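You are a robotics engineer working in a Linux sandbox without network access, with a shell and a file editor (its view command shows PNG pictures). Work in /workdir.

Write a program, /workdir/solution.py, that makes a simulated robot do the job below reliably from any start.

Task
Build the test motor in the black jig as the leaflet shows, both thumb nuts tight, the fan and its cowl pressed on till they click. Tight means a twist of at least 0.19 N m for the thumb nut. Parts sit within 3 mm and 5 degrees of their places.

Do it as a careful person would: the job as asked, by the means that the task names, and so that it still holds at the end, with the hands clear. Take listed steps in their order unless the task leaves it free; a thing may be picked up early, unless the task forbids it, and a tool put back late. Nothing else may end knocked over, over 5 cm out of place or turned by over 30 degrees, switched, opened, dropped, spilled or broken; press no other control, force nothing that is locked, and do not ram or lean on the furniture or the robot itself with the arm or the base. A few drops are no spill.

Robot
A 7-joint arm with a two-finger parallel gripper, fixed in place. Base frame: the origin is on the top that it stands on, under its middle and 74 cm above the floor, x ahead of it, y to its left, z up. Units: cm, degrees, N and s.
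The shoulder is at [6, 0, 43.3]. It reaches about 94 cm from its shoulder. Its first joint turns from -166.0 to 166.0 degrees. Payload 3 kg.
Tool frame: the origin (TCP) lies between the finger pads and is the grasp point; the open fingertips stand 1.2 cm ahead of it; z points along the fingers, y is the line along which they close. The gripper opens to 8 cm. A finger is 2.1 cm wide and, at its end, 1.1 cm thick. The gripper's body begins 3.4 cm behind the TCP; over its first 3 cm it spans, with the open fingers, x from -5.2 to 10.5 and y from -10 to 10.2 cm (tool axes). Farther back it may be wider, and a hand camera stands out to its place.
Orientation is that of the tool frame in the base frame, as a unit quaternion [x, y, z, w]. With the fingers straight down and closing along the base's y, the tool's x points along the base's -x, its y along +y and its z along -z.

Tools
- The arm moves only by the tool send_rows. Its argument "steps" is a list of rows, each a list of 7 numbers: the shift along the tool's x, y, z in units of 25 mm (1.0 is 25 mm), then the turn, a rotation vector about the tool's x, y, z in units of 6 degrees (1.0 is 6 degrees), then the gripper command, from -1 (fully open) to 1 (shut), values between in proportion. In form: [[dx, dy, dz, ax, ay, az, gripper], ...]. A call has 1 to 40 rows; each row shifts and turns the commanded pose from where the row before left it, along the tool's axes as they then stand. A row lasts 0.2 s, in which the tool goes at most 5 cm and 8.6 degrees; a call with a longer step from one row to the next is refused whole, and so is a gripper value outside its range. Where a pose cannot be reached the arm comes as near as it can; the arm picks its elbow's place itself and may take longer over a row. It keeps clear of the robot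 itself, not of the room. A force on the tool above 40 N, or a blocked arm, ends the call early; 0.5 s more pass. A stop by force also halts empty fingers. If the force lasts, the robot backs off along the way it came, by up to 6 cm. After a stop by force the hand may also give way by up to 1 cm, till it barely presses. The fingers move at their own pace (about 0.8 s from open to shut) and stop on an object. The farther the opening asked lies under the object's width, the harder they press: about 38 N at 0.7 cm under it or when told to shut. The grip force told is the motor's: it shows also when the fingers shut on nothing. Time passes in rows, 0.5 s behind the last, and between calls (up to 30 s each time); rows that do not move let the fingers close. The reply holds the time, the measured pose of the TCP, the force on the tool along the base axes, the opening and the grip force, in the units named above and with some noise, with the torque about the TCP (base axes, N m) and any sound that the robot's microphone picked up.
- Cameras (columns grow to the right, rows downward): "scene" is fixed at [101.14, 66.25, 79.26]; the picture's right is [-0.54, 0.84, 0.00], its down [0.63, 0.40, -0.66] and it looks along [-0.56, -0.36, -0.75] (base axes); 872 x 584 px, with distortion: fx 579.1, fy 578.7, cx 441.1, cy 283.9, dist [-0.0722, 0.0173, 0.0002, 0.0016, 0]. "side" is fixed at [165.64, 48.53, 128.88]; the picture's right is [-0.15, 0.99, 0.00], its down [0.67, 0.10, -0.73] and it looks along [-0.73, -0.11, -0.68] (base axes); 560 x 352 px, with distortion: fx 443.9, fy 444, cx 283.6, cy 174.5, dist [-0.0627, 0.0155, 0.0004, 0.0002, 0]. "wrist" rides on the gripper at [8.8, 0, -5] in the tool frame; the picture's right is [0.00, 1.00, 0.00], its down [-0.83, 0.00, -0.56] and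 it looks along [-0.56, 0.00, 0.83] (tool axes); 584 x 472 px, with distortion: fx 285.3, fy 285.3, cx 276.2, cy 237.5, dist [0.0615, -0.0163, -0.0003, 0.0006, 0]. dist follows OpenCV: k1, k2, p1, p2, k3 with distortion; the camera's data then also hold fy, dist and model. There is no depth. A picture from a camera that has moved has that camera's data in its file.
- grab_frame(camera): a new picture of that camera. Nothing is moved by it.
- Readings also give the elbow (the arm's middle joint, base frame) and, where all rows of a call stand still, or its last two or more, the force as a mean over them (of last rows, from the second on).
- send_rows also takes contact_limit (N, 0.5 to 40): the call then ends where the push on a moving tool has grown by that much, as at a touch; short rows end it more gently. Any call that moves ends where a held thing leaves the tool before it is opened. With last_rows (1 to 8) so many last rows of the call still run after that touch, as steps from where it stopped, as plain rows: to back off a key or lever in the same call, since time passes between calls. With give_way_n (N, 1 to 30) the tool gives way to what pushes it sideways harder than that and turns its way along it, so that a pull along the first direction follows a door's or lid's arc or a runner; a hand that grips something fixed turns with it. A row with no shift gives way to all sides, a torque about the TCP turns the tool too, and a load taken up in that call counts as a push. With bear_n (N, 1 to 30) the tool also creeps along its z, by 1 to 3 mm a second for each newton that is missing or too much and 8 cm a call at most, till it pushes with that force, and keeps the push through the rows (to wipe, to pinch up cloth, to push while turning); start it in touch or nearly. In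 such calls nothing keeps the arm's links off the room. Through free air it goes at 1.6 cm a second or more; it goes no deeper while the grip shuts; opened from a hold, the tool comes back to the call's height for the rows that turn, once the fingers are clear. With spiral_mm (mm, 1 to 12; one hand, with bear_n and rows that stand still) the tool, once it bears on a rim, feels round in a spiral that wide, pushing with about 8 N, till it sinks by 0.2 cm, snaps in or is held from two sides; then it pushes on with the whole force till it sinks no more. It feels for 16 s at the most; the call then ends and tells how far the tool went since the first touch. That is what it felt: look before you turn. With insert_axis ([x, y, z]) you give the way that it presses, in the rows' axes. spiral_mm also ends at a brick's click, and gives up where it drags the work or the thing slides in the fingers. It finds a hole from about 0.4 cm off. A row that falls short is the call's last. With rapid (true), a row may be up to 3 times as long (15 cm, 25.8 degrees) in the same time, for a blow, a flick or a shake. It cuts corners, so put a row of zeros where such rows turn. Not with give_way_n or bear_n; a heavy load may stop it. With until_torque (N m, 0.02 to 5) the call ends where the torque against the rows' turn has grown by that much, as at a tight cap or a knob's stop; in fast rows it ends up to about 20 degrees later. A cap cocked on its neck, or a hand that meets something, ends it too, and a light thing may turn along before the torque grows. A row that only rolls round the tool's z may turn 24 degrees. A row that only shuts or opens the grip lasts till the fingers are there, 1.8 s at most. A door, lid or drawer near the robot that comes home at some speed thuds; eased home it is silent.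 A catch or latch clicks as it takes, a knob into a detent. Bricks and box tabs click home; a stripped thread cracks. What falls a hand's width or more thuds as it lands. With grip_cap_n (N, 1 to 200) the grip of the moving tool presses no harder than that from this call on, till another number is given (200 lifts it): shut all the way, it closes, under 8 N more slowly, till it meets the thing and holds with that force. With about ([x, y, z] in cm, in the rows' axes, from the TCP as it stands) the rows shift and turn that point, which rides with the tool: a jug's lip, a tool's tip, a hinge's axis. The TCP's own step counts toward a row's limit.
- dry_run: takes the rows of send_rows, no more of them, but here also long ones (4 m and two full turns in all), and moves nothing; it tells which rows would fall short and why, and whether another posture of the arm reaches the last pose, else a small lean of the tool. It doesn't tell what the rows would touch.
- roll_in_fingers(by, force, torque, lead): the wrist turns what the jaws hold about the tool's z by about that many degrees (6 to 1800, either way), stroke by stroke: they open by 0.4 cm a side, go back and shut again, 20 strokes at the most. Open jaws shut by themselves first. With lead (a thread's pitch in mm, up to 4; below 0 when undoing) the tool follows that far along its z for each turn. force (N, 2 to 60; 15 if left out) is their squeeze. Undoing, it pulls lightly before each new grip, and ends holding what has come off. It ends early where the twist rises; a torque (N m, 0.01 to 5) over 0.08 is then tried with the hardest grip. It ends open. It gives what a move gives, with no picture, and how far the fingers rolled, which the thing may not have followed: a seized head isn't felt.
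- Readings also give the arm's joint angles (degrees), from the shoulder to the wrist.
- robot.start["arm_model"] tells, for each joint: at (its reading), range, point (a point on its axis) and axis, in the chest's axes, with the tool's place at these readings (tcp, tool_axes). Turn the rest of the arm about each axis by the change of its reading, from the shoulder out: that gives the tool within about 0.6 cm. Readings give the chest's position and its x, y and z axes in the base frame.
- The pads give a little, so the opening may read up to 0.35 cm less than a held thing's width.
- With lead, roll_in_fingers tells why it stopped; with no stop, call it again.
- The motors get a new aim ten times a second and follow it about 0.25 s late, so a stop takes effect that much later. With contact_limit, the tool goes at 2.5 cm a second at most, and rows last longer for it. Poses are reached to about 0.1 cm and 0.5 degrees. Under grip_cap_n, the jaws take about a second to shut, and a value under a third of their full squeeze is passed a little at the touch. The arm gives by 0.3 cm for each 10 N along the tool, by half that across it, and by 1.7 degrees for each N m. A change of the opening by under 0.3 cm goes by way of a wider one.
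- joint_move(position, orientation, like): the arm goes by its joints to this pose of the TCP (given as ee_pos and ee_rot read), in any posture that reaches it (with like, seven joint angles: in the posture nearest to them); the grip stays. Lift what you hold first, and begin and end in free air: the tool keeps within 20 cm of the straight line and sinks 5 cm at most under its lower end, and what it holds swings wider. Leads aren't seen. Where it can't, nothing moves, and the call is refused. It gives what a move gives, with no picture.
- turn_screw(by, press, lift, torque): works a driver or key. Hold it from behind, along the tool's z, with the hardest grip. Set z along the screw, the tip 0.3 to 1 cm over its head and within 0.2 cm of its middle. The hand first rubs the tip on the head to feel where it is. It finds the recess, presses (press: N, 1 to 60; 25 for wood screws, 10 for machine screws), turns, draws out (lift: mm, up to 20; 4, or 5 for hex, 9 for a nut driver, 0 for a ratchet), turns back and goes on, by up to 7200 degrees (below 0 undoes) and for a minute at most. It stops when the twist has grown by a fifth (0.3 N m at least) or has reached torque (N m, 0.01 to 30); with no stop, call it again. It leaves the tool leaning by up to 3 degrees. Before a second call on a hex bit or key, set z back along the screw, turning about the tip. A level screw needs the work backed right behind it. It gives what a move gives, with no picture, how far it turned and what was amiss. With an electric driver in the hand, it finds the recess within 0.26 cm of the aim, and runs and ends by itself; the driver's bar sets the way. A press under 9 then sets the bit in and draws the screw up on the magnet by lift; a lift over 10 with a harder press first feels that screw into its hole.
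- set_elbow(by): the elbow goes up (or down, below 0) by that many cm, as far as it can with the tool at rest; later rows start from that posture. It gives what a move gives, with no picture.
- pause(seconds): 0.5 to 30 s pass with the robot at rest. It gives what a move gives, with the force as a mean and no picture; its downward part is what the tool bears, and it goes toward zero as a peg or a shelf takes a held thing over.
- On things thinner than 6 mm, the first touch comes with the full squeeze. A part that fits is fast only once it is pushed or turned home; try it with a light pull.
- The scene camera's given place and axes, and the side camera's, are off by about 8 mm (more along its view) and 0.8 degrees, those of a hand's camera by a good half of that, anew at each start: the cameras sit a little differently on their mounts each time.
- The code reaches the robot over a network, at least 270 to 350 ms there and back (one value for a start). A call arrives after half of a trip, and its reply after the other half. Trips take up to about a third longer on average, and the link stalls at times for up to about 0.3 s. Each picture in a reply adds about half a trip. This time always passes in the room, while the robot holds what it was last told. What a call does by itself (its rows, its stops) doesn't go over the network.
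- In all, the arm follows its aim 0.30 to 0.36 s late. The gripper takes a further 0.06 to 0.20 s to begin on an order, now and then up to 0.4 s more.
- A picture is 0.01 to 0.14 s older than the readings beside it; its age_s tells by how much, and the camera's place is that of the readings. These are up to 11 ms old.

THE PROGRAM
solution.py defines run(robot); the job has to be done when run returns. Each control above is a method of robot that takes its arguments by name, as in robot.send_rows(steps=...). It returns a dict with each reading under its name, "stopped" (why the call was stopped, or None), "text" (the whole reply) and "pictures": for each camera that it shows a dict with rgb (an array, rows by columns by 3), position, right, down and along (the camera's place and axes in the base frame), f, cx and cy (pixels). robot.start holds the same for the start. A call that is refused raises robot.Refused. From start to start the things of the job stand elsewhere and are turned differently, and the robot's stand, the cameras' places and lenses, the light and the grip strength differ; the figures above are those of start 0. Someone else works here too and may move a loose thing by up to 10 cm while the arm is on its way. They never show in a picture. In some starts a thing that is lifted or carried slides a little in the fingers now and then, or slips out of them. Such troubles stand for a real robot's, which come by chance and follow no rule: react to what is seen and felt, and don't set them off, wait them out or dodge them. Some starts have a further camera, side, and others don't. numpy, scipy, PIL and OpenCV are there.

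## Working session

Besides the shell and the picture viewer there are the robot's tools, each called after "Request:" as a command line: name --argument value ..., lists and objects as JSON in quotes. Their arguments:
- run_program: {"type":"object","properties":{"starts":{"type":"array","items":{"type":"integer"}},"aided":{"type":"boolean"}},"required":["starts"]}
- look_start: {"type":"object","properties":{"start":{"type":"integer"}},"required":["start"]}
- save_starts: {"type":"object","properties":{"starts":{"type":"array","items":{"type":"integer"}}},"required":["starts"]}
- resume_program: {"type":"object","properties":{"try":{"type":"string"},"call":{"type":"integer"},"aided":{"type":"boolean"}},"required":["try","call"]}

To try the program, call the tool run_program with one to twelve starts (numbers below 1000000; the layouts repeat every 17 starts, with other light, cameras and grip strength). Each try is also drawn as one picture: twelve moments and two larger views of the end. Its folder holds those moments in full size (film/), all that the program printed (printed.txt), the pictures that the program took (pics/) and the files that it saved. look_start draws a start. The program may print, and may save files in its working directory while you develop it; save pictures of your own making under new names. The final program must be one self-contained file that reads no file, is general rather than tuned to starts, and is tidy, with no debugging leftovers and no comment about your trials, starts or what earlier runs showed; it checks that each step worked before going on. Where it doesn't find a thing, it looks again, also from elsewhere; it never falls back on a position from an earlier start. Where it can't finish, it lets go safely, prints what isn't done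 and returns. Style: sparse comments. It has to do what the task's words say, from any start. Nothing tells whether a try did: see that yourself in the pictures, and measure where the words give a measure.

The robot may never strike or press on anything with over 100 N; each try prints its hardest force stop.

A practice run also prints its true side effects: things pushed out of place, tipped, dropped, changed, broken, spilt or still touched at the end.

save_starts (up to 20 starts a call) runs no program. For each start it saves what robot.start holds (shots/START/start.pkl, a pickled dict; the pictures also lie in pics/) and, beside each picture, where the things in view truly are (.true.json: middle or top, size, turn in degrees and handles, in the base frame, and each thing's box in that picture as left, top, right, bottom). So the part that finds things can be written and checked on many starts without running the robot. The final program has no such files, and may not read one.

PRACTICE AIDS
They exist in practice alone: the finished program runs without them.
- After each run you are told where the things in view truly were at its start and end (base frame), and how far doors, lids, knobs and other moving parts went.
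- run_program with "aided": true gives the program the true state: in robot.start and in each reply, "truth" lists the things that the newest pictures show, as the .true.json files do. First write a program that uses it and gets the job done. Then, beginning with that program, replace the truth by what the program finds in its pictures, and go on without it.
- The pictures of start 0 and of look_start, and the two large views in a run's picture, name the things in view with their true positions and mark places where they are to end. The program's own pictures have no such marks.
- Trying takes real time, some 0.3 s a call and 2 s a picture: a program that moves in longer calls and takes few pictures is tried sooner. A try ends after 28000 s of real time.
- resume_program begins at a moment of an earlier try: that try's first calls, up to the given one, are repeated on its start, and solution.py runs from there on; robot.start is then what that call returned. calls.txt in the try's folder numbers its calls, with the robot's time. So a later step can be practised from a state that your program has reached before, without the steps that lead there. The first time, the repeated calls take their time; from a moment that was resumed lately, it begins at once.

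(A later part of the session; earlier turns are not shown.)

Request:
run_program --starts '[85,87,90,91,93,94,100,107,110]' --aided true

```text
start 85: the program ran to its end; ended at 1518 s after 534 calls; force stops 0; side effects: none; picture: runs/030_start85/film.png
truly, at the start (base frame, cm): front end shield middle [32.0, 41.6, 4.7], turned 47.0 degrees; ball bearing middle [14.6, 2.9, 0.6], turned 13.0 degrees; wound stator middle [20.8, 33.5, 2.5], turned 15.0 degrees; motor rotor middle [44.8, 18.9, 5.7], turned 28.0 degrees; ball bearing middle [28.1, 24.1, 0.6], turned -167.0 degrees; housing ring middle [20.3, 22.2, 3.1], turned -136.0 degrees; rear end shield middle [67.2, 55.5, 0.8], turned -130.0 degrees; thumb nut middle [28.0, 52.3, 1.5], turned 26.0 degrees; thumb nut middle [51.7, 35.9, 1.5], turned 139.0 degrees; cooling fan middle [54.5, 44.1, 1.0], turned 175.0 degrees; fan cowl middle [48.1, 60.8, 1.5], turned 16.0 degrees
truly, at the end (base frame, cm): front end shield middle [39.6, 31.2, 7.7], turned 45.0 degrees; ball bearing middle [39.6, 31.2, 4.4], turned 123.0 degrees; wound stator middle [39.6, 31.2, 6.5], turned -47.0 degrees; motor rotor middle [39.6, 31.2, 7.3], turned 46.0 degrees; ball bearing middle [39.6, 31.2, 9.8], turned -116.0 degrees; housing ring middle [39.6, 31.2, 7.1], turned -58.0 degrees; rear end shield middle [39.6, 31.1, 10.7], turned -135.0 degrees; thumb nut middle [42.9, 34.4, 12.7], turned -73.0 degrees; thumb nut middle [36.4, 27.9, 12.7], turned -4.0 degrees; cooling fan middle [39.6, 31.2, 12.6], turned 170.0 degrees; fan cowl middle [39.6, 31.1, 12.7], turned 1.0 degrees

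start 87: the program ran to its end; ended at 1247 s after 423 calls; force stops 0; side effects: none; picture: runs/030_start87/film.png
truly, at the start (base frame, cm): front end shield middle [76.4, -19.5, 4.7], turned -11.0 degrees; ball bearing middle [57.4, -17.3, 0.6], turned 138.0 degrees; wound stator middle [61.6, 5.9, 2.5], turned -162.0 degrees; motor rotor middle [42.6, -13.5, 5.7], turned 51.0 degrees; ball bearing middle [34.4, 2.1, 0.6], turned -163.0 degrees; housing ring middle [84.2, -5.4, 3.1], turned -174.0 degrees; rear end shield middle [13.5, -22.8, 0.8], turned -169.0 degrees; thumb nut middle [56.0, -11.2, 1.5], turned -93.0 degrees; thumb nut middle [29.2, 1.1, 1.5], turned 122.0 degrees; cooling fan middle [23.5, 7.2, 1.0], turned 152.0 degrees; fan cowl middle [32.3, -6.8, 1.5], turned 11.0 degrees; leaflet middle [64.7, -41.5, 13.3], turned 168.0 degrees; magnifying glass middle [24.0, -40.0, 0.9], turned 165.0 degrees
truly, at the end (base frame, cm): front end shield middle [50.0, -4.0, 7.7], turned 0.0 degrees; ball bearing middle [50.1, -4.0, 4.4], turned -124.0 degrees; wound stator middle [50.1, -4.0, 6.5], turned 167.0 degrees; motor rotor middle [50.1, -4.0, 7.3], turned 72.0 degrees; ball bearing middle [50.1, -4.0, 9.8], turned -153.0 degrees; housing ring middle [50.1, -4.0, 7.1], turned -173.0 degrees; rear end shield middle [50.0, -4.0, 10.7], turned 0.0 degrees; thumb nut middle [45.4, -4.0, 12.7], turned 123.0 degrees; thumb nut middle [54.6, -4.0, 12.7], turned 68.0 degrees; cooling fan middle [23.5, 7.2, 1.0], turned 152.0 degrees; fan cowl middle [32.3, -6.8, 1.5], turned 11.0 degrees; leaflet middle [64.7, -41.5, 13.3], turned 168.0 degrees; magnifying glass middle [24.0, -40.0, 0.9], turned 165.0 degrees

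start 90: the program ran to its end; ended at 1514 s after 582 calls; force stops 0; side effects: none; picture: runs/030_start90/film.png
truly, at the start (base frame, cm): front end shield middle [54.2, 25.4, 4.7], turned 11.0 degrees; ball bearing middle [50.6, 60.1, 0.6], turned -15.0 degrees; wound stator middle [63.1, 39.1, 2.5], turned -169.0 degrees; motor rotor middle [51.0, 12.8, 5.7], turned -92.0 degrees; ball bearing middle [34.7, 18.9, 0.6], turned -72.0 degrees; housing ring middle [56.6, 53.6, 3.1], turned -76.0 degrees; rear end shield middle [34.7, 41.9, 0.8], turned 32.0 degrees; thumb nut middle [15.5, 15.5, 1.5], turned -78.0 degrees; thumb nut middle [20.9, 29.9, 1.5], turned -161.0 degrees; cooling fan middle [5.6, 15.1, 1.0], turned 9.0 degrees; fan cowl middle [24.2, 7.7, 1.5], turned 17.0 degrees
truly, at the end (base frame, cm): front end shield middle [38.2, 32.6, 7.7], turned 45.0 degrees; ball bearing middle [38.2, 32.6, 4.4], turned -30.0 degrees; wound stator middle [38.2, 32.6, 6.5], turned 156.0 degrees; motor rotor middle [38.2, 32.5, 7.3], turned -48.0 degrees; ball bearing middle [38.2, 32.6, 9.8], turned -75.0 degrees; housing ring middle [38.2, 32.6, 7.1], turned -72.0 degrees; rear end shield middle [38.2, 32.6, 10.7], turned 45.0 degrees; thumb nut middle [41.5, 35.8, 12.7], turned 114.0 degrees; thumb nut middle [34.9, 29.3, 12.7], turned 134.0 degrees; cooling fan middle [38.2, 32.5, 12.6], turned -81.0 degrees; fan cowl middle [38.2, 32.6, 12.7], turned 71.0 degrees

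start 91: the program ran to its end; ended at 1569 s after 624 calls; force stops 0; side effects: none; picture: runs/030_start91/film.png
truly, at the start (base frame, cm): front end shield middle [42.8, 14.7, 4.7], turned -133.0 degrees; ball bearing middle [37.7, -14.2, 0.6], turned -66.0 degrees; wound stator middle [27.5, -3.8, 2.5], turned 9.0 degrees; motor rotor middle [74.3, 8.8, 5.7], turned -15.0 degrees; ball bearing middle [49.1, -7.9, 0.6], turned 14.0 degrees; housing ring middle [31.3, 6.9, 3.1], turned -176.0 degrees; rear end shield middle [70.6, 19.4, 0.8], turned 132.0 degrees; thumb nut middle [63.5, -5.7, 1.5], turned -151.0 degrees; thumb nut middle [59.5, 3.0, 1.5], turned 23.0 degrees; cooling fan middle [72.2, -11.0, 1.0], turned -105.0 degrees; fan cowl middle [86.0, 7.9, 1.5], turned -28.0 degrees
truly, at the end (base frame, cm): front end shield middle [44.9, -1.1, 7.7], turned 180.0 degrees; ball bearing middle [44.9, -1.1, 4.4], turned -103.0 degrees; wound stator middle [44.9, -1.1, 6.5], turned -143.0 degrees; motor rotor middle [44.9, -1.1, 7.3], turned -25.0 degrees; ball bearing middle [44.9, -1.1, 9.8], turned 118.0 degrees; housing ring middle [44.9, -1.1, 7.1], turned 113.0 degrees; rear end shield middle [44.9, -1.1, 10.7], turned 0.0 degrees; thumb nut middle [40.3, -1.0, 12.7], turned -65.0 degrees; thumb nut middle [49.5, -1.1, 12.7], turned -39.0 degrees; cooling fan middle [44.9, -1.1, 12.6], turned -98.0 degrees; fan cowl middle [44.9, -1.1, 12.7], turned -118.0 degrees

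start 93: the program ran to its end; ended at 1370 s after 483 calls; force stops 0; side effects: none; picture: runs/030_start93/film.png
truly, at the start (base frame, cm): front end shield middle [57.7, -8.6, 4.7], turned 21.0 degrees; ball bearing middle [68.3, 0.5, 0.6], turned 108.0 degrees; wound stator middle [76.4, 15.2, 2.5], turned 130.0 degrees; motor rotor middle [43.7, -2.1, 5.7], turned 44.0 degrees; ball bearing middle [34.0, 7.5, 0.6], turned -178.0 degrees; housing ring middle [81.1, -6.4, 3.1], turned -100.0 degrees; rear end shield middle [50.7, 14.6, 0.8], turned -2.0 degrees; thumb nut middle [12.4, 11.4, 1.5], turned -162.0 degrees; thumb nut middle [29.3, 6.2, 1.5], turned 130.0 degrees; cooling fan middle [38.6, 13.3, 1.0], turned -98.0 degrees; fan cowl middle [27.2, -12.9, 1.5], turned 104.0 degrees; leaflet middle [67.3, -30.7, 13.3], turned 179.0 degrees; magnifying glass middle [24.0, -30.0, 0.9], turned 165.0 degrees
truly, at the end (base frame, cm): front end shield middle [50.0, 6.0, 7.7], turned -1.0 degrees; ball bearing middle [50.0, 6.0, 4.4], turned -48.0 degrees; wound stator middle [50.0, 6.0, 6.5], turned 71.0 degrees; motor rotor middle [50.1, 6.0, 7.3], turned 58.0 degrees; ball bearing middle [50.1, 6.0, 9.8], turned 169.0 degrees; housing ring middle [50.1, 5.9, 7.1], turned -90.0 degrees; rear end shield middle [50.1, 6.0, 10.7], turned 180.0 degrees; thumb nut middle [54.6, 6.0, 12.7], turned 152.0 degrees; thumb nut middle [45.4, 6.0, 12.7], turned 107.0 degrees; cooling fan middle [50.1, 6.0, 12.6], turned -157.0 degrees; fan cowl middle [50.1, 6.0, 12.7], turned -66.0 degrees; leaflet middle [67.3, -30.7, 13.3], turned 179.0 degrees; magnifying glass middle [24.0, -30.0, 0.9], turned 165.0 degrees

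start 94: the program ran to its end; ended at 272 s after 108 calls; force stops 0; side effects: none; picture: runs/030_start94/film.png
truly, at the start (base frame, cm): front end shield middle [78.9, -10.2, 4.7], turned 92.0 degrees; ball bearing middle [88.4, 1.5, 0.6], turned 45.0 degrees; wound stator middle [64.7, -8.9, 2.5], turned 151.0 degrees; motor rotor middle [66.3, -18.1, 5.7], turned -164.0 degrees; ball bearing middle [37.7, -6.7, 0.6], turned -99.0 degrees; housing ring middle [89.5, -12.9, 3.1], turned -18.0 degrees; rear end shield middle [53.5, -16.6, 0.8], turned -11.0 degrees; thumb nut middle [20.7, -17.9, 1.5], turned 159.0 degrees; thumb nut middle [56.7, 3.9, 1.5], turned 120.0 degrees; cooling fan middle [41.6, -14.2, 1.0], turned 179.0 degrees; fan cowl middle [44.5, 5.8, 1.5], turned 4.0 degrees; leaflet middle [68.5, -41.9, 13.3], turned 175.0 degrees
truly, at the end (base frame, cm): front end shield middle [49.9, -4.0, 7.7], turned 180.0 degrees; ball bearing middle [49.9, -4.0, 4.4], turned 8.0 degrees; wound stator middle [64.7, -8.9, 2.5], turned 151.0 degrees; motor rotor middle [66.3, -18.1, 5.7], turned -164.0 degrees; ball bearing middle [37.7, -6.7, 0.6], turned -99.0 degrees; housing ring middle [89.5, -12.9, 3.1], turned -18.0 degrees; rear end shield middle [53.5, -16.6, 0.8], turned -11.0 degrees; thumb nut middle [20.7, -17.9, 1.5], turned 159.0 degrees; thumb nut middle [56.7, 3.9, 1.5], turned 120.0 degrees; cooling fan middle [41.6, -14.2, 1.0], turned 179.0 degrees; fan cowl middle [44.5, 5.8, 1.5], turned 4.0 degrees; leaflet middle [68.5, -41.9, 13.3], turned 175.0 degrees

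start 100: the program ran to its end; ended at 1087 s after 396 calls; force stops 0; side effects: none; picture: runs/030_start100/film.png
truly, at the start (base frame, cm): front end shield middle [30.2, 46.6, 4.7], turned 86.0 degrees; ball bearing middle [34.7, 11.0, 0.6], turned 113.0 degrees; wound stator middle [21.1, 39.4, 2.5], turned 100.0 degrees; motor rotor middle [23.1, 29.4, 5.7], turned 141.0 degrees; ball bearing middle [24.4, 23.2, 0.6], turned -169.0 degrees; housing ring middle [39.0, 17.1, 3.1], turned 39.0 degrees; rear end shield middle [65.7, 48.6, 0.8], turned -69.0 degrees; thumb nut middle [39.2, 40.5, 1.5], turned 4.0 degrees; thumb nut middle [55.6, 59.5, 1.5], turned -130.0 degrees; cooling fan middle [49.0, 58.1, 1.0], turned -125.0 degrees; fan cowl middle [39.8, 62.6, 1.5], turned 107.0 degrees; leaflet middle [2.0, 49.7, 13.3], turned 46.0 degrees
truly, at the end (base frame, cm): front end shield middle [39.6, 31.2, 7.7], turned 45.0 degrees; ball bearing middle [39.7, 31.1, 4.4], turned -29.0 degrees; wound stator middle [39.7, 31.1, 6.5], turned 15.0 degrees; motor rotor middle [39.7, 31.1, 7.3], turned 127.0 degrees; ball bearing middle [39.7, 31.1, 9.8], turned -138.0 degrees; housing ring middle [39.7, 31.2, 7.1], turned 55.0 degrees; rear end shield middle [39.7, 31.2, 10.7], turned -135.0 degrees; thumb nut middle [36.4, 27.9, 12.7], turned 38.0 degrees; thumb nut middle [42.9, 34.4, 12.7], turned 169.0 degrees; cooling fan middle [39.7, 31.1, 12.6], turned -140.0 degrees; fan cowl middle [39.7, 31.2, 12.7], turned 92.0 degrees; leaflet middle [2.0, 49.7, 13.3], turned 46.0 degrees

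start 107: the program ran to its end; ended at 13 s after 10 calls; force stops 0; side effects: none; picture: runs/030_start107/film.png
truly, at the start (base frame, cm): front end shield middle [54.2, 25.4, 4.7], turned 11.0 degrees; ball bearing middle [50.6, 60.1, 0.6], turned -15.0 degrees; wound stator middle [63.0, 39.1, 2.5], turned -169.0 degrees; motor rotor middle [51.0, 12.8, 5.7], turned -92.0 degrees; ball bearing middle [34.7, 18.9, 0.6], turned -72.0 degrees; housing ring middle [56.6, 53.6, 3.1], turned -76.0 degrees; rear end shield middle [34.7, 41.9, 0.8], turned 32.0 degrees; thumb nut middle [15.5, 15.5, 1.5], turned -78.0 degrees; thumb nut middle [20.9, 29.9, 1.5], turned -161.0 degrees; cooling fan middle [5.6, 15.1, 1.0], turned 9.0 degrees; fan cowl middle [24.2, 7.7, 1.5], turned 17.0 degrees
truly, at the end (base frame, cm): front end shield middle [54.2, 25.4, 4.7], turned 11.0 degrees; ball bearing middle [50.6, 60.1, 0.6], turned -15.0 degrees; wound stator middle [63.0, 39.1, 2.5], turned -169.0 degrees; motor rotor middle [51.0, 12.8, 5.7], turned -92.0 degrees; ball bearing middle [34.7, 18.9, 0.6], turned -72.0 degrees; housing ring middle [56.6, 53.6, 3.1], turned -76.0 degrees; rear end shield middle [34.7, 41.9, 0.8], turned 32.0 degrees; thumb nut middle [15.5, 15.5, 1.5], turned -78.0 degrees; thumb nut middle [20.9, 29.9, 1.5], turned -161.0 degrees; cooling fan middle [5.6, 15.1, 1.0], turned 9.0 degrees; fan cowl middle [24.2, 7.7, 1.5], turned 17.0 degrees

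start 110: the program ran to its end; ended at 424 s after 167 calls; force stops 0; side effects: none; picture: runs/030_start110/film.png
truly, at the start (base frame, cm): front end shield middle [57.7, -8.6, 4.7], turned 21.0 degrees; ball bearing middle [68.3, 0.5, 0.6], turned 108.0 degrees; wound stator middle [76.4, 15.2, 2.5], turned 130.0 degrees; motor rotor middle [43.7, -2.1, 5.7], turned 44.0 degrees; ball bearing middle [34.0, 7.5, 0.6], turned -178.0 degrees; housing ring middle [81.1, -6.4, 3.1], turned -100.0 degrees; rear end shield middle [50.7, 14.6, 0.8], turned -2.0 degrees; thumb nut middle [12.4, 11.4, 1.5], turned -162.0 degrees; thumb nut middle [29.3, 6.2, 1.5], turned 130.0 degrees; cooling fan middle [38.6, 13.3, 1.0], turned -98.0 degrees; fan cowl middle [27.2, -12.9, 1.5], turned 104.0 degrees; leaflet middle [67.3, -30.7, 13.3], turned 179.0 degrees
truly, at the end (base frame, cm): front end shield middle [50.0, 5.9, 7.7], turned 0.0 degrees; ball bearing middle [50.0, 5.9, 4.4], turned -51.0 degrees; wound stator middle [76.4, 15.2, 2.5], turned 130.0 degrees; motor rotor middle [43.7, -2.1, 5.7], turned 44.0 degrees; ball bearing middle [34.0, 7.5, 0.6], turned -178.0 degrees; housing ring middle [81.1, -6.4, 3.1], turned -100.0 degrees; rear end shield middle [64.0, 16.0, 0.8], turned -45.0 degrees; thumb nut middle [20.0, 2.5, 1.5], turned -162.0 degrees; thumb nut middle [29.3, 6.2, 1.5], turned 130.0 degrees; cooling fan middle [38.6, 13.3, 1.0], turned -98.0 degrees; fan cowl middle [27.2, -12.9, 1.5], turned 104.0 degrees; leaflet middle [67.3, -30.7, 13.3], turned 179.0 degrees
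```

```bash
cd /workdir; ls; ls runs | tail -20; for s in 87 94 107 110; do echo "=== $s"; cat runs/030_start$s/printed.txt | tail -20; done
```

```text
__pycache__
armstart.pkl
bench.py
cal.pkl
cases.pkl
cases.py
cases27.pkl
cases27.py
dev.py
drop.py
e1.py
e2.py
e3.py
e4.py
edit.py
fit0.py
force.py
found.pkl
geo.py
ih0.pkl
ih1.pkl
jigs.pkl
leaf.pkl
lg.sh
lib0.py
main0.py
main1.py
main2.py
main3.py
main4.py
mem.txt
mk.sh
mont.py
mount15.pkl
o1.txt
o2.txt
p1.py
p10.py
p2.py
p3.py
p4.py
p5.py
p6.py
p7.py
p8.py
p9.py
pics
plans.py
runs
sheet.py
shots
show.py
solution.py
src
src_v1
src_v2
src_v3
src_v4
start0
stop.py
summ.sh
t1.py
t10.py
t11.py
t12.py
t13.py
t14.py
t15.py
t16.py
t17.py
t18.py
t19.py
t2.py
t20.py
t21.py
t22.py
t23.py
t24.py
t25.py
t26.py
t27.py
t28.py
t29.py
t3.py
t30.py
t31.py
t32.py
t33.py
t34.py
t35.py
t36.py
t37.py
t38.py
t4.py
t40.py
t41.py
t42.py
t43.py
t44.py
t45.py
t46.py
t47.py
t48.py
t49.py
t5.py
t50.py
t51.py
t52.py
t6.py
t7.py
t8.py
t9.py
v
worlds.pkl
028_start61
028_start64
028_start67
029_start69
029_start70
029_start72
029_start73
029_start76
029_start79
029_start80
029_start82
030_start100
030_start107
030_start110
030_start85
030_start87
030_start90
030_start91
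030_start93
030_start94
=== 87
=== 94
=== 107
=== 110
```

```bash
cd /workdir; wc -l src/*; cat mk.sh; cat lg.sh; cat summ.sh
```

```text
   80 src/a_base.py
   97 src/b_find.py
   98 src/b_fit.py
  201 src/b_see.py
  136 src/b_shapes.py
  127 src/c_kin.py
  216 src/d_room.py
  243 src/e_plan.py
  262 src/f_sight.py
  414 src/g_job.py
   90 src/x_dev.py
 1964 total
#!/bin/bash
# ./mk.sh -> dev build (logging); ./mk.sh final -> clean build; ./mk.sh extra.py -> dev build + extra
cd /workdir; cat src/a_base.py src/b_see.py src/b_shapes.py src/b_fit.py src/b_find.py src/c_kin.py src/d_room.py src/e_plan.py src/f_sight.py src/g_job.py > solution.py
if [ "$1" != final ]; then cat src/x_dev.py "$@" >> solution.py; fi; python3 -m py_compile solution.py
#!/bin/bash
# lg.sh RUN FROMCALL TOCALL
awk -v a=$2 -v b=$3 '{if(match($0,/#[0-9]+/))c=substr($0,RSTART+1,RLENGTH-1)+0} c>=a&&c<=b' runs/$1/log.txt | grep -v "search v\|recognise\|!! [a-z_]* Failed\|!! [a-z_]* Slipped\|examine\|bring_out\|^ *\[set_down\|^ *\[find_ag\|w [0-9.]* *stops so\|stopped in row\|roll_in\|fit sup\|\[inspect\|\[fetch" | sed 's/ stops so far.*//; s/change(tool)//; s/ [0-9]*s real//; s/  */ /g; s/foot \[[^]]*\]//' | cut -c1-150
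#!/bin/bash
# one line per start: inserts, troubles
for d in runs/$1_start*; do echo -n "${d#runs/}: "; grep -h "insert\|PRINT\|\[find_again\|\[unscrew\|\[rake\|thud\|crack\|refused j\|END\|Traceback" $d/log.txt | sed 's/ off .*//; s/ *insert True height / /; s/ *insert False height / F/; s/.*refused j.*/R/; s/.*\(thud\|crack\).*/\1/; s/\[find_again\] #/?/; s/PRINT Trying again://; s/ *[0-9]*s real//; s/  */ /g' | tr '\n' ';' | cut -c1-${2:-600}; echo; done
```

```bash
cd /workdir; for s in 87 94 107 110; do echo "=== $s"; ls runs/030_start$s | head -30 | tr '\n' ' '; echo; tail -25 runs/030_start$s/log.txt | cut -c1-220; done
```

```text
=== 87
calls.txt film film.png log.txt pics printed.txt solution.py state107.pkl state133.pkl state158.pkl state186.pkl state213.pkl state272.pkl state356.pkl state38.pkl state410.pkl state80.pkl v001.pkl v002.pkl v003.pkl v004.pkl v005.pkl v006.pkl v007.pkl v008.pkl v009.pkl v010.pkl v011.pkl v012.pkl v013.pkl 
   [find_again] #421 fan
    !! find_again Failed there is no clear way for the arm
   !! pick Failed there is no clear way for the arm
  !! bring_out Failed there is no clear way for the arm
 !! fetch Failed there is no clear way for the arm
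PRINT Trying again: there is no clear way for the arm.
[find_again] #421 fan
 !! find_again Failed there is no clear way for the arm
PRINT Trying again: there is no clear way for the arm.
[find_again] #421 fan
 !! find_again Failed there is no clear way for the arm
PRINT Trying again: there is no clear way for the arm.
[find_again] #421 fan
 !! find_again Failed there is no clear way for the arm
PRINT Trying again: there is no clear way for the arm.
[find_again] #421 fan
 !! find_again Failed there is no clear way for the arm
PRINT Trying again: there is no clear way for the arm.
[find_again] #421 fan
 !! find_again Failed there is no clear way for the arm
PRINT Trying again: there is no clear way for the arm.
[find_again] #421 fan
 !! find_again Failed there is no clear way for the arm
PRINT Not done: fan, cowl (there is no clear way for the arm).
END 423 calls 1437s real
=== 94
calls.txt film film.png log.txt pics printed.txt solution.py state37.pkl state68.pkl v001.pkl v002.pkl v003.pkl v004.pkl v005.pkl v006.pkl v007.pkl v008.pkl v009.pkl v010.pkl v011.pkl v012.pkl v013.pkl v014.pkl v015.pkl v016.pkl v017.pkl v018.pkl v019.pkl v020.pkl v021.pkl 
 [bring_out] #107 bearing  383s real
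  !! bring_out Failed the hand cannot get at the bearing
 !! fetch Failed the hand cannot get at the bearing
PRINT Trying again: the hand cannot get at the bearing.
[fetch] #107 bearing  450s real
 [bring_out] #107 bearing  451s real
  !! bring_out Failed the hand cannot get at the bearing
 !! fetch Failed the hand cannot get at the bearing
PRINT Trying again: the hand cannot get at the bearing.
[fetch] #107 bearing  548s real
 [bring_out] #107 bearing  551s real
  !! bring_out Failed the hand cannot get at the bearing
 !! fetch Failed the hand cannot get at the bearing
PRINT Trying again: the hand cannot get at the bearing.
[fetch] #107 bearing  617s real
 [bring_out] #107 bearing  619s real
  !! bring_out Failed the hand cannot get at the bearing
 !! fetch Failed the hand cannot get at the bearing
PRINT Trying again: the hand cannot get at the bearing.
[fetch] #107 bearing  685s real
 [bring_out] #107 bearing  686s real
  !! bring_out Failed the hand cannot get at the bearing
 !! fetch Failed the hand cannot get at the bearing
PRINT Not done: bearing, stator, rotor, bearing, housing, rear shield, nut, nut, fan, cowl (the hand cannot get at the bearing).
END 108 calls 774s real
=== 107
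calls.txt film film.png log.txt pics printed.txt solution.py v001.pkl v002.pkl v003.pkl v004.pkl v005.pkl v006.pkl v007.pkl v008.pkl 
[explore] #0 
 !! explore Failed the jig and the leaflet were not found
PRINT Not done: front shield, bearing, stator, rotor, bearing, housing, rear shield, nut, nut, fan, cowl (the jig and the leaflet were not found).
END 10 calls 22s real
=== 110
calls.txt film film.png log.txt pics printed.txt solution.py state105.pkl state135.pkl state35.pkl v001.pkl v002.pkl v003.pkl v004.pkl v005.pkl v006.pkl v007.pkl v008.pkl v009.pkl v010.pkl v011.pkl v012.pkl v013.pkl v014.pkl v015.pkl v016.pkl v017.pkl v018.pkl v019.pkl v020.pkl 
 [bring_out] #166 bearing  555s real
  !! bring_out Failed the hand cannot get at the bearing
 !! fetch Failed the hand cannot get at the bearing
PRINT Trying again: the hand cannot get at the bearing.
[fetch] #166 bearing  625s real
 [bring_out] #166 bearing  626s real
  !! bring_out Failed the hand cannot get at the bearing
 !! fetch Failed the hand cannot get at the bearing
PRINT Trying again: the hand cannot get at the bearing.
[fetch] #166 bearing  689s real
 [bring_out] #166 bearing  691s real
  !! bring_out Failed the hand cannot get at the bearing
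 !! fetch Failed the hand cannot get at the bearing
PRINT Trying again: the hand cannot get at the bearing.
[fetch] #166 bearing  762s real
 [bring_out] #166 bearing  763s real
  !! bring_out Failed the hand cannot get at the bearing
 !! fetch Failed the hand cannot get at the bearing
PRINT Trying again: the hand cannot get at the bearing.
[fetch] #166 bearing  818s real
 [bring_out] #166 bearing  819s real
  !! bring_out Failed the hand cannot get at the bearing
 !! fetch Failed the hand cannot get at the bearing
PRINT Not done: bearing, stator, rotor, bearing, housing, rear shield, nut, nut, fan, cowl (the hand cannot get at the bearing).
END 167 calls 871s real
```

```bash
cd /workdir; cat src/a_base.py src/c_kin.py src/d_room.py
```

```text
"""Builds the test motor in its jig, in the order of the leaflet. Units: cm, degrees, N."""
from collections import namedtuple
from contextlib import contextmanager, suppress
from copy import copy
from functools import cached_property, lru_cache
from itertools import compress, product

import cv2
import numpy as np
from scipy.optimize import least_squares
from scipy.spatial.transform import Rotation

UP = np.array([0.0, 0.0, 1.0])


class Failed(Exception):
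    """A step that did not work."""


def vec(*values):
    return np.array(values, float)


def norm(v):
    return np.sqrt(np.einsum("...i,...i", v, v))


def wrap(angle, period=360):
    return (angle + period / 2) % period - period / 2


def heading(v):
    return np.degrees(np.arctan2(v[1], v[0]))


def level(yaw):
    return vec(np.cos(np.radians(yaw)), np.sin(np.radians(yaw)), 0)


def turn(rotvec):
    return Rotation.from_rotvec(rotvec, degrees=True).as_matrix()


def rotvec(matrix):
    return Rotation.from_matrix(matrix).as_rotvec(degrees=True)


def frame(position=(0, 0, 0), rotation=np.eye(3)):
    pose = np.eye(4)
    pose[:3, :3], pose[:3, 3] = rotation, position
    return pose


def upright(x, y, z=0.0, yaw=0.0):
    return frame((x, y, z), turn(UP * yaw))


def hand_at(position, yaw, lean=0.0):
    """Fingers down, the camera looking towards yaw; lean swings the fingertips that way."""
    return frame(position, turn(UP * yaw) @ turn((0, 180 - lean, 0)))


def shifted(pose, shift):
    return frame(pose[:3, 3] + shift, pose[:3, :3])


def raised(pose, height):
    return shifted(pose, UP * height)


def inverse(pose):
    return frame(-pose[:3, :3].T @ pose[:3, 3], pose[:3, :3].T)


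def carry(pose, points):
    return points @ np.swapaxes(pose[..., :3, :3], -1, -2) + pose[..., None, :3, 3]


def tilt_of(pose):
    return np.degrees(np.arccos(np.clip(pose[2, 2], -1, 1)))


# ---------------------------------------------------------------- arm geometry

def dot(a, b):
    return (a * b).sum(-1)


def swing(axis, angle, v):
    """Turns vectors about an axis by angles in radians."""
    cos, sin = np.cos(angle)[..., None], np.sin(angle)[..., None]
    return v * cos + np.cross(axis, v) * sin + axis * dot(axis, v)[..., None] * (1 - cos)


def angle_about(axis, v, goal):
    return np.arctan2(dot(axis, np.cross(v, goal)), dot(v, goal) - dot(axis, v) * dot(axis, goal))


def two_turns(first, second, v, goal, branch):
    """Angles about two square axes, the second applied first, that bring v to goal; nan where none do."""
    a, b = dot(first, goal), dot(second, v)
    rest = dot(v, v) - a * a - b * b
    side = branch * np.sqrt(np.where(rest > 0, rest, np.nan))
    middle = a[..., None] * first + b[..., None] * second + side[..., None] * np.cross(first, second)
    return angle_about(first, middle, goal), angle_about(second, v, middle)


class Kinematics:
    def __init__(self, start):
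        model, chest = start["arm_model"], vec(*start["chest position"])
        self.at = vec(*model["at"])
        self.low, self.high = np.array(model["range"], float).T
        self.points = np.array(model["point"]) + chest
        self.axes = np.array(model["axis"]) / norm(model["axis"])[:, None]
        self.tool = frame(model["tcp"] + chest, turn(rotvec(np.array(model["tool_axes"]).T)))
        self.shoulder = self.points[0]

    def forward(self, joints):
        """Tool poses, joint points and joint axes for rows of joint angles."""
        pose = np.tile(np.eye(4), (len(joints), 1, 1))
        points, axes = [], []
        for point, axis, angle in zip(self.points, self.axes, (joints - self.at).T):
            points.append(pose[:, :3, :3] @ point + pose[:, :3, 3])
            axes.append(pose[:, :3, :3] @ axis)
            step = np.tile(np.eye(4), (len(joints), 1, 1))
            step[:, :3, :3] = turn(angle[:, None] * axis)
            step[:, :3, 3] = point - step[:, :3, :3] @ point
            pose = pose @ step
        return pose @ self.tool, np.stack(points, 1), np.stack(axes, 1)

    def postures(self, pose):
        """Rows of all joint angles that reach a pose, in steps of the last joint."""
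        axes, points = self.axes, self.points
        shoulder, elbow, wrist = points[0], points[3], points[4]
        move = pose @ inverse(self.tool)
        last = np.radians(np.arange(self.low[6] + 4, self.high[6] - 4, 1.5) - self.at[6])
        seen = points[6] + swing(axes[6], last, carry(inverse(move), shoulder[None]) - points[6]) - wrist
        upper, fore = (v - axes[3] * dot(axes[3], v) for v in (shoulder - elbow, wrist - elbow))
        cos = (dot(upper, upper) + dot(fore, fore) - dot(seen, seen)) / (2 * norm(upper) * norm(fore))
        inner = angle_about(axes[3], fore, upper)
        bend = inner - np.sign(inner) * np.arccos(np.where(abs(cos) < 0.999, cos, np.nan))
        branches = vec((1, 1), (1, -1), (-1, 1), (-1, -1)).T[..., None]
        roll, pitch = two_turns(axes[4], axes[5], seen,
                                elbow + swing(axes[3], -bend, shoulder - elbow) - wrist, branches[0])

        def by_shoulder(v):
            for axis, angle in zip(axes[3:], (bend, roll, pitch, last)):
                v = swing(axis, -angle, v)
            return v @ move[:3, :3].T

        base, lift = two_turns(axes[0], axes[1], axes[2] + 0 * seen, by_shoulder(axes[2]), branches[1])
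        swivel = angle_about(axes[2], axes[1], swing(axes[1], -lift, swing(axes[0], -base, by_shoulder(axes[1]))))
        joints = np.stack(np.broadcast_arrays(base, lift, swivel, bend, roll, pitch, last), -1).reshape(-1, 7)
        middle = (self.low + self.high) / 2
        joints = middle + wrap(np.degrees(joints[np.isfinite(joints).all(1)]) + self.at - middle)
        return joints[((joints > self.low + 3) & (joints < self.high - 3)).all(1) & (abs(joints[:, [2, 4]]) < 110).all(1)]

    def solve(self, pose, near=None):
        """The easiest posture for a pose, or the one nearest to given angles; None if there is none."""
        joints = self.postures(pose)
        if not len(joints):
            return None
        room = np.minimum(joints - self.low, self.high - joints)
        cost = (np.maximum(15 - room, 0) ** 2).sum(1) * 10
        if near is None:
            cost += joints[:, 2] ** 2 + 0.15 * joints[:, 4] ** 2
        else:
            cost += ((joints - near) ** 2).sum(1)
        return joints[cost.argmin()]


def shell(low, high, step=1.0):
    """Points on the faces of a box."""
    ticks = [np.linspace(a, b, int(np.ceil(abs(b - a) / step)) + 1) for a, b in zip(low, high)]
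    grid = np.stack(np.meshgrid(*ticks), -1).reshape(-1, 3)
    return grid[(np.isclose(grid, low) | np.isclose(grid, high)).any(1)]


def balls(points, radius=0.0):
    return np.c_[points, np.full(len(points), radius)]


def hand_balls():
    """The gripper's body with its camera and flange, as centres and radii in the tool frame."""
    round_part = np.linspace((0, -5.8, -7.7), (0, 6.2, -7.0), 9)
    box = shell((-3.15, -10.1, -10), (3.15, 10.25, -3.4), 1.3)
    box = box[norm(box[:, None] - round_part).min(1) > 4.6]
    fittings = [shell((-5.25, -1.7, -8), (-3.5, 1.7, -4.45), 1.8), shell((7.5, -1.4, -8.5), (10.6, 1.4, -5.1), 1.7)]
    return np.vstack([balls(round_part, 4.75), balls(np.vstack([box, *fittings])),
                      vec((5.8, 0, -8.2, 0.7), (0, 0, -13, 5), (0, 0, -18, 5.5), (0, 0, -24, 6), (-4.2, -4.2, -12.7, 3.8))])


HAND = hand_balls()


def finger_points(opening):
    finger = np.vstack([shell((-1.05, 0, -0.4), (1.05, 1.1, 1.2), 1.1), shell((-1.05, 0, -3.4), (1.05, 2.3, -0.4), 1.2)])
    finger[:, 1] += opening / 2
    return np.vstack([finger, finger * (1, -1, 1)])


def link_balls(points, axes):
    """Centres and radii of balls that cover the wrist, the forearm and the elbow."""
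    elbow, wrist, knuckle = points[:, 3], points[:, 4], points[:, 6] - 10.7 * axes[:, 6]
    centres = [wrist, wrist + 7 * axes[:, 5], (wrist + knuckle) / 2, wrist - 10 * axes[:, 4] + 6 * axes[:, 5],
               wrist - 19 * axes[:, 4], wrist - 28 * axes[:, 4], elbow]
    return np.stack(centres, 1), vec(6.5, 6.5, 6.5, 6, 7, 7.5, 10)


# ---------------------------------------------------------------- moving

def inside_bench(bench, points):
    """How far points lie from the bench's front edge, or from where the mat ends."""
    along, across = np.moveaxis(carry(inverse(bench), points)[..., :2], -1, 0)
    return np.minimum(across + 17.5, 60 - abs(along))


def least_gap(things, centres, radii, far=9.0):
    """For sets of balls, the least gap to the things or to the bench, which counts 2 cm lower."""
    floor = (centres[..., 2] - radii).min(-1)
    return np.minimum((gaps(things, centres, far) - radii).min(-1), np.where(floor > 0.08, floor + 2, floor - 0.1))


NO_LOAD = np.zeros((0, 3))
MOST_FOLDED = 167


class Slipped(Failed):
    """The part has left the fingers."""


class Refused(Failed):
    """The arm would not make a move."""


class Arm:
    def __init__(self, robot, things):
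        self.robot, self.things = robot, things
        self.kinematics = Kinematics(robot.start)
        self.opening = 8.0
        self.load = NO_LOAD
        self.bench = None
        self.trail = []
        self.clicked = False
        self.note(robot.start)
        self.pose = self.measured

    def note(self, reply):
        self.reply = reply
        self.stopped = reply.get("stopped") or "out of reach" * ("out of reach" in reply.get("text", ""))
        self.clicked |= any(sound in str(reply.get("heard")) for sound in ("snap", "click"))
        self.measured = frame(reply["ee_pos"], Rotation.from_quat(reply["ee_rot"]).as_matrix())
        self.joints = vec(*reply["joint angles"])
        self.width = reply["grip_width"]

    def obstacles(self, skip=()):
        return [thing for thing in self.things if thing.pose is not None and thing not in skip]

    def hand_clearance(self, tools, opening=None, skip=(), load=None):
        """For poses of the tool, the least gap between the room and the hand with its load."""
        fingers = finger_points(self.width if opening is None else opening)
        hand = np.vstack([HAND, balls(fingers), balls(self.load if load is None else load)])
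        return least_gap(self.obstacles(skip), carry(tools, hand[:, :3]), hand[:, 3])

    def clearance(self, joints, opening=None, skip=(), load=None):
        """The same for rows of joint angles, with the arm's links."""
        tools, points, axes = self.kinematics.forward(np.atleast_2d(joints))
        links = least_gap(self.obstacles(skip), *link_balls(points, axes), 14.0)
        return np.minimum(links, self.hand_clearance(tools, opening, skip, load))

    def posture(self, pose, near=None):
        return self.kinematics.solve(pose, near)

    def postures(self, poses):
        """Joint angles that follow a list of poses without a change of posture, or None."""
        path = []
        for pose in poses:
            joints = self.posture(pose, path[-1] if path else None)
            if joints is None or path and abs(joints - path[-1]).max() > 40:
                return None
            path.append(joints)

    def waypoints(self, pose, joints):
        """A pose, and others above it, leaning or farther from the arm's column, and over the jig, with their postures."""
        outwards = level(heading(pose[:3, 3] - self.kinematics.shoulder))
        vias = [shifted(pose, UP * up + outwards * out) for up in (0.5, 3, 6, 10, 15, 22, 30) for out in (0, 7, 15)]
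        vias += [frame(pose[:3, 3] + UP * up, turn(np.cross(UP, outwards) * 25) @ pose[:3, :3]) for up in (6, 12, 18)]
        vias += [hand_at(self.bench[:3, 3] + UP * height, heading(self.bench[:3, 3])) for height in (28, 40)]
        stops = [(via, self.posture(via, joints)) for via in vias[1:]]
        return [(pose, joints)] + [(via, q) for via, q in stops if q is not None and q[3] < MOST_FOLDED + 5]

    def route(self, goal, joints, barred):
        """The shortest and lowest way to a pose that keeps clear of the room, and a load over the bench."""
        inside = min(5, *inside_bench(self.bench, vec(self.pose[:3, 3], goal[:3, 3]))) - 1 if len(self.load) else -np.inf
        ends = vec(self.joints, joints)
        end_gaps = self.clearance(ends) - 0.15
        if end_gaps[1] < -0.3:
            raise Failed("there is no room for the arm at its goal")

        @lru_cache(None)
        def leg(first, second):
            """By how much a leg's gap exceeds the 2 cm wanted of it, or the less that its tight ends allow."""
            sweep = np.linspace(first, second, int(abs(vec(*second) - first).max() / 2) + 2)
            gap, away = self.clearance(sweep), norm(sweep[:, None] - ends)
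            if (gap < (end_gaps + 0.03 * away).min(1).clip(max=0.3)).any() or second in barred and first == tuple(self.joints):
                return -np.inf
            strays = inside_bench(self.bench, self.kinematics.forward(sweep)[0][:, :3, 3]).min() < inside
            return min((gap - (end_gaps + 0.08 * away).min(1).clip(max=2)).min(), -1.5 if strays else 0)

        def cost(route):
            postures = np.array([self.joints] + [q for _, q in route])
            folded = (postures[1:-1, 3] > MOST_FOLDED).sum()
            return norm(np.diff(postures, axis=0)).sum() / 10 + len(route) + max(pose[2, 3] for pose, _ in route) / 3 + 30 * folded

        def routes():
            yield [(goal, joints)]
            firsts, lasts = self.waypoints(self.pose, self.joints), self.waypoints(goal, joints)
            yield from sorted(([first] * (first is not firsts[0]) + [last] * (last is not lasts[0]) + [lasts[0]]
                               for first, last in product(firsts, lasts)), key=cost)

        best, best_gap = None, -9
        for route in routes():
            stops = [tuple(self.joints)] + [tuple(q) for _, q in route]
            legs = list(zip(stops, stops[1:]))
            if all(leg(*ends) >= best_gap for ends in legs[::2] + legs[1::2]):
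                best, best_gap = route, min(leg(*ends) for ends in legs) + 0.1
                if best_gap > 0:
                    break
        if best is None:
            raise Failed("there is no clear way for the arm")
        return best

    def stages(self, pose, joints):
        """Splits a move so that no piece of it swings a load far."""
        sweep, up = np.linspace(self.joints, joints, 40)[:-2], self.pose[2, :3]
        for tool, q in zip(self.kinematics.forward(sweep)[0], sweep):
            if len(self.load) and tool[2, :3] @ up < np.cos(np.radians(13)):
                up = tool[2, :3]
                yield tool, q
        yield pose, joints

    def travel(self, goal, joints=None):
        """Goes through free air to a pose."""
        joints = self.posture(goal) if joints is None else joints
        if joints is None:
            raise Failed("a pose is out of reach")
        lowest, barred = carry(self.pose, self.load)[:, 2].min(initial=1), []
        if lowest < 0.6:
            self.slide(raised(self.pose, 0.8 - lowest), 0.5, contact_limit=5)
        while True:
            try:
                for pose, q in self.route(goal, joints, barred):
                    for stage in self.stages(pose, q):
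                        self.jump(*stage)
                return
            except Refused:
                barred.append(tuple(q))
                if len(barred) > 5:
                    raise

    def rise(self):
        """Lifts the hand over all parts."""
        lowest = carry(self.pose, np.vstack([HAND[:, :3], finger_points(8), self.load]))[:, 2].min()
        if lowest < 13:
            stops = self.waypoints(raised(self.pose, 13 - lowest), self.joints)[1:]
            self.travel(*min(stops, key=lambda stop: norm(stop[1] - self.joints)
                             + 99 * (self.clearance(stop[1])[0] < 2 or stop[1][3] > MOST_FOLDED)))

    def jump(self, pose, joints=None):
        """One move by the joints, which ends more exactly than rows do; a short one may go by rows instead."""
        joints = self.joints if joints is None else joints
        try:
            self.note(self.robot.joint_move(position=pose[:3, 3].tolist(), like=joints.tolist(),
                                            orientation=Rotation.from_matrix(pose[:3, :3]).as_quat().tolist()))
            self.pose = self.measured if self.stopped else pose
            self.check_load()
        except self.robot.Refused as refusal:
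            if abs(joints - self.joints).max() > 25 or norm(pose[:3, 3] - self.pose[:3, 3]) > 9:
                raise Refused(f"a move was refused: {refusal}")
            self.slide(pose, 1.0, contact_limit=8)
        if self.stopped:
            raise Failed(f"a move was stopped: {self.stopped}")

    def check_load(self):
        self.trail = self.trail[-1:] + [self.measured[:3, 3]]
        if len(self.load) and self.width < 0.3:
            self.pose = self.measured
            raise Slipped("the part slipped out of the fingers")

    def rows(self, rows, **options):
        grip = float(np.clip(1 - self.opening / 4, -1, 1))
        self.note(self.robot.send_rows(steps=[[*map(float, row), grip] for row in rows], **options))
        self.check_load()

    def slide(self, goal, pace=2.0, **options):
        """Goes straight to a pose, pace cm a row; tells whether it got there without a stop."""
        start = self.pose
        shift, spin = goal[:3, 3] - start[:3, 3], rotvec(start[:3, :3].T @ goal[:3, :3])
        count = int(np.clip(np.ceil(max(norm(shift) / pace, norm(spin) / 6)), 1, 40))
        self.rows([[*(shift @ start[:3, :3] @ turn(spin * i / count) / count / 2.5), *(spin / count / 6)]
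                   for i in range(count)], **options)
        if "out of reach" in self.stopped:
            goal = self.measured
        elif self.stopped:
            done = (self.measured[:3, 3] - start[:3, 3]) @ shift / max(shift @ shift, 1e-6)
            goal = frame(start[:3, 3] + shift * done, start[:3, :3] @ turn(spin * np.clip(done, 0, 1)))
        self.pose = goal
        return not self.stopped

    def lower(self, height, pace, limit):
        """Goes straight down to a height, or till it pushes with the limit; gives how far above that it ended."""
        self.slide(raised(self.pose, height - self.pose[2, 3]), pace, contact_limit=limit)
        return self.measured[2, 3] - height

    def grip(self, opening):
        self.opening = opening
        self.rows([[0] * 6])

    def roll(self, **options):
        self.note(self.robot.roll_in_fingers(**options))
        self.pose, self.opening = self.measured, self.width
        self.check_load()
```

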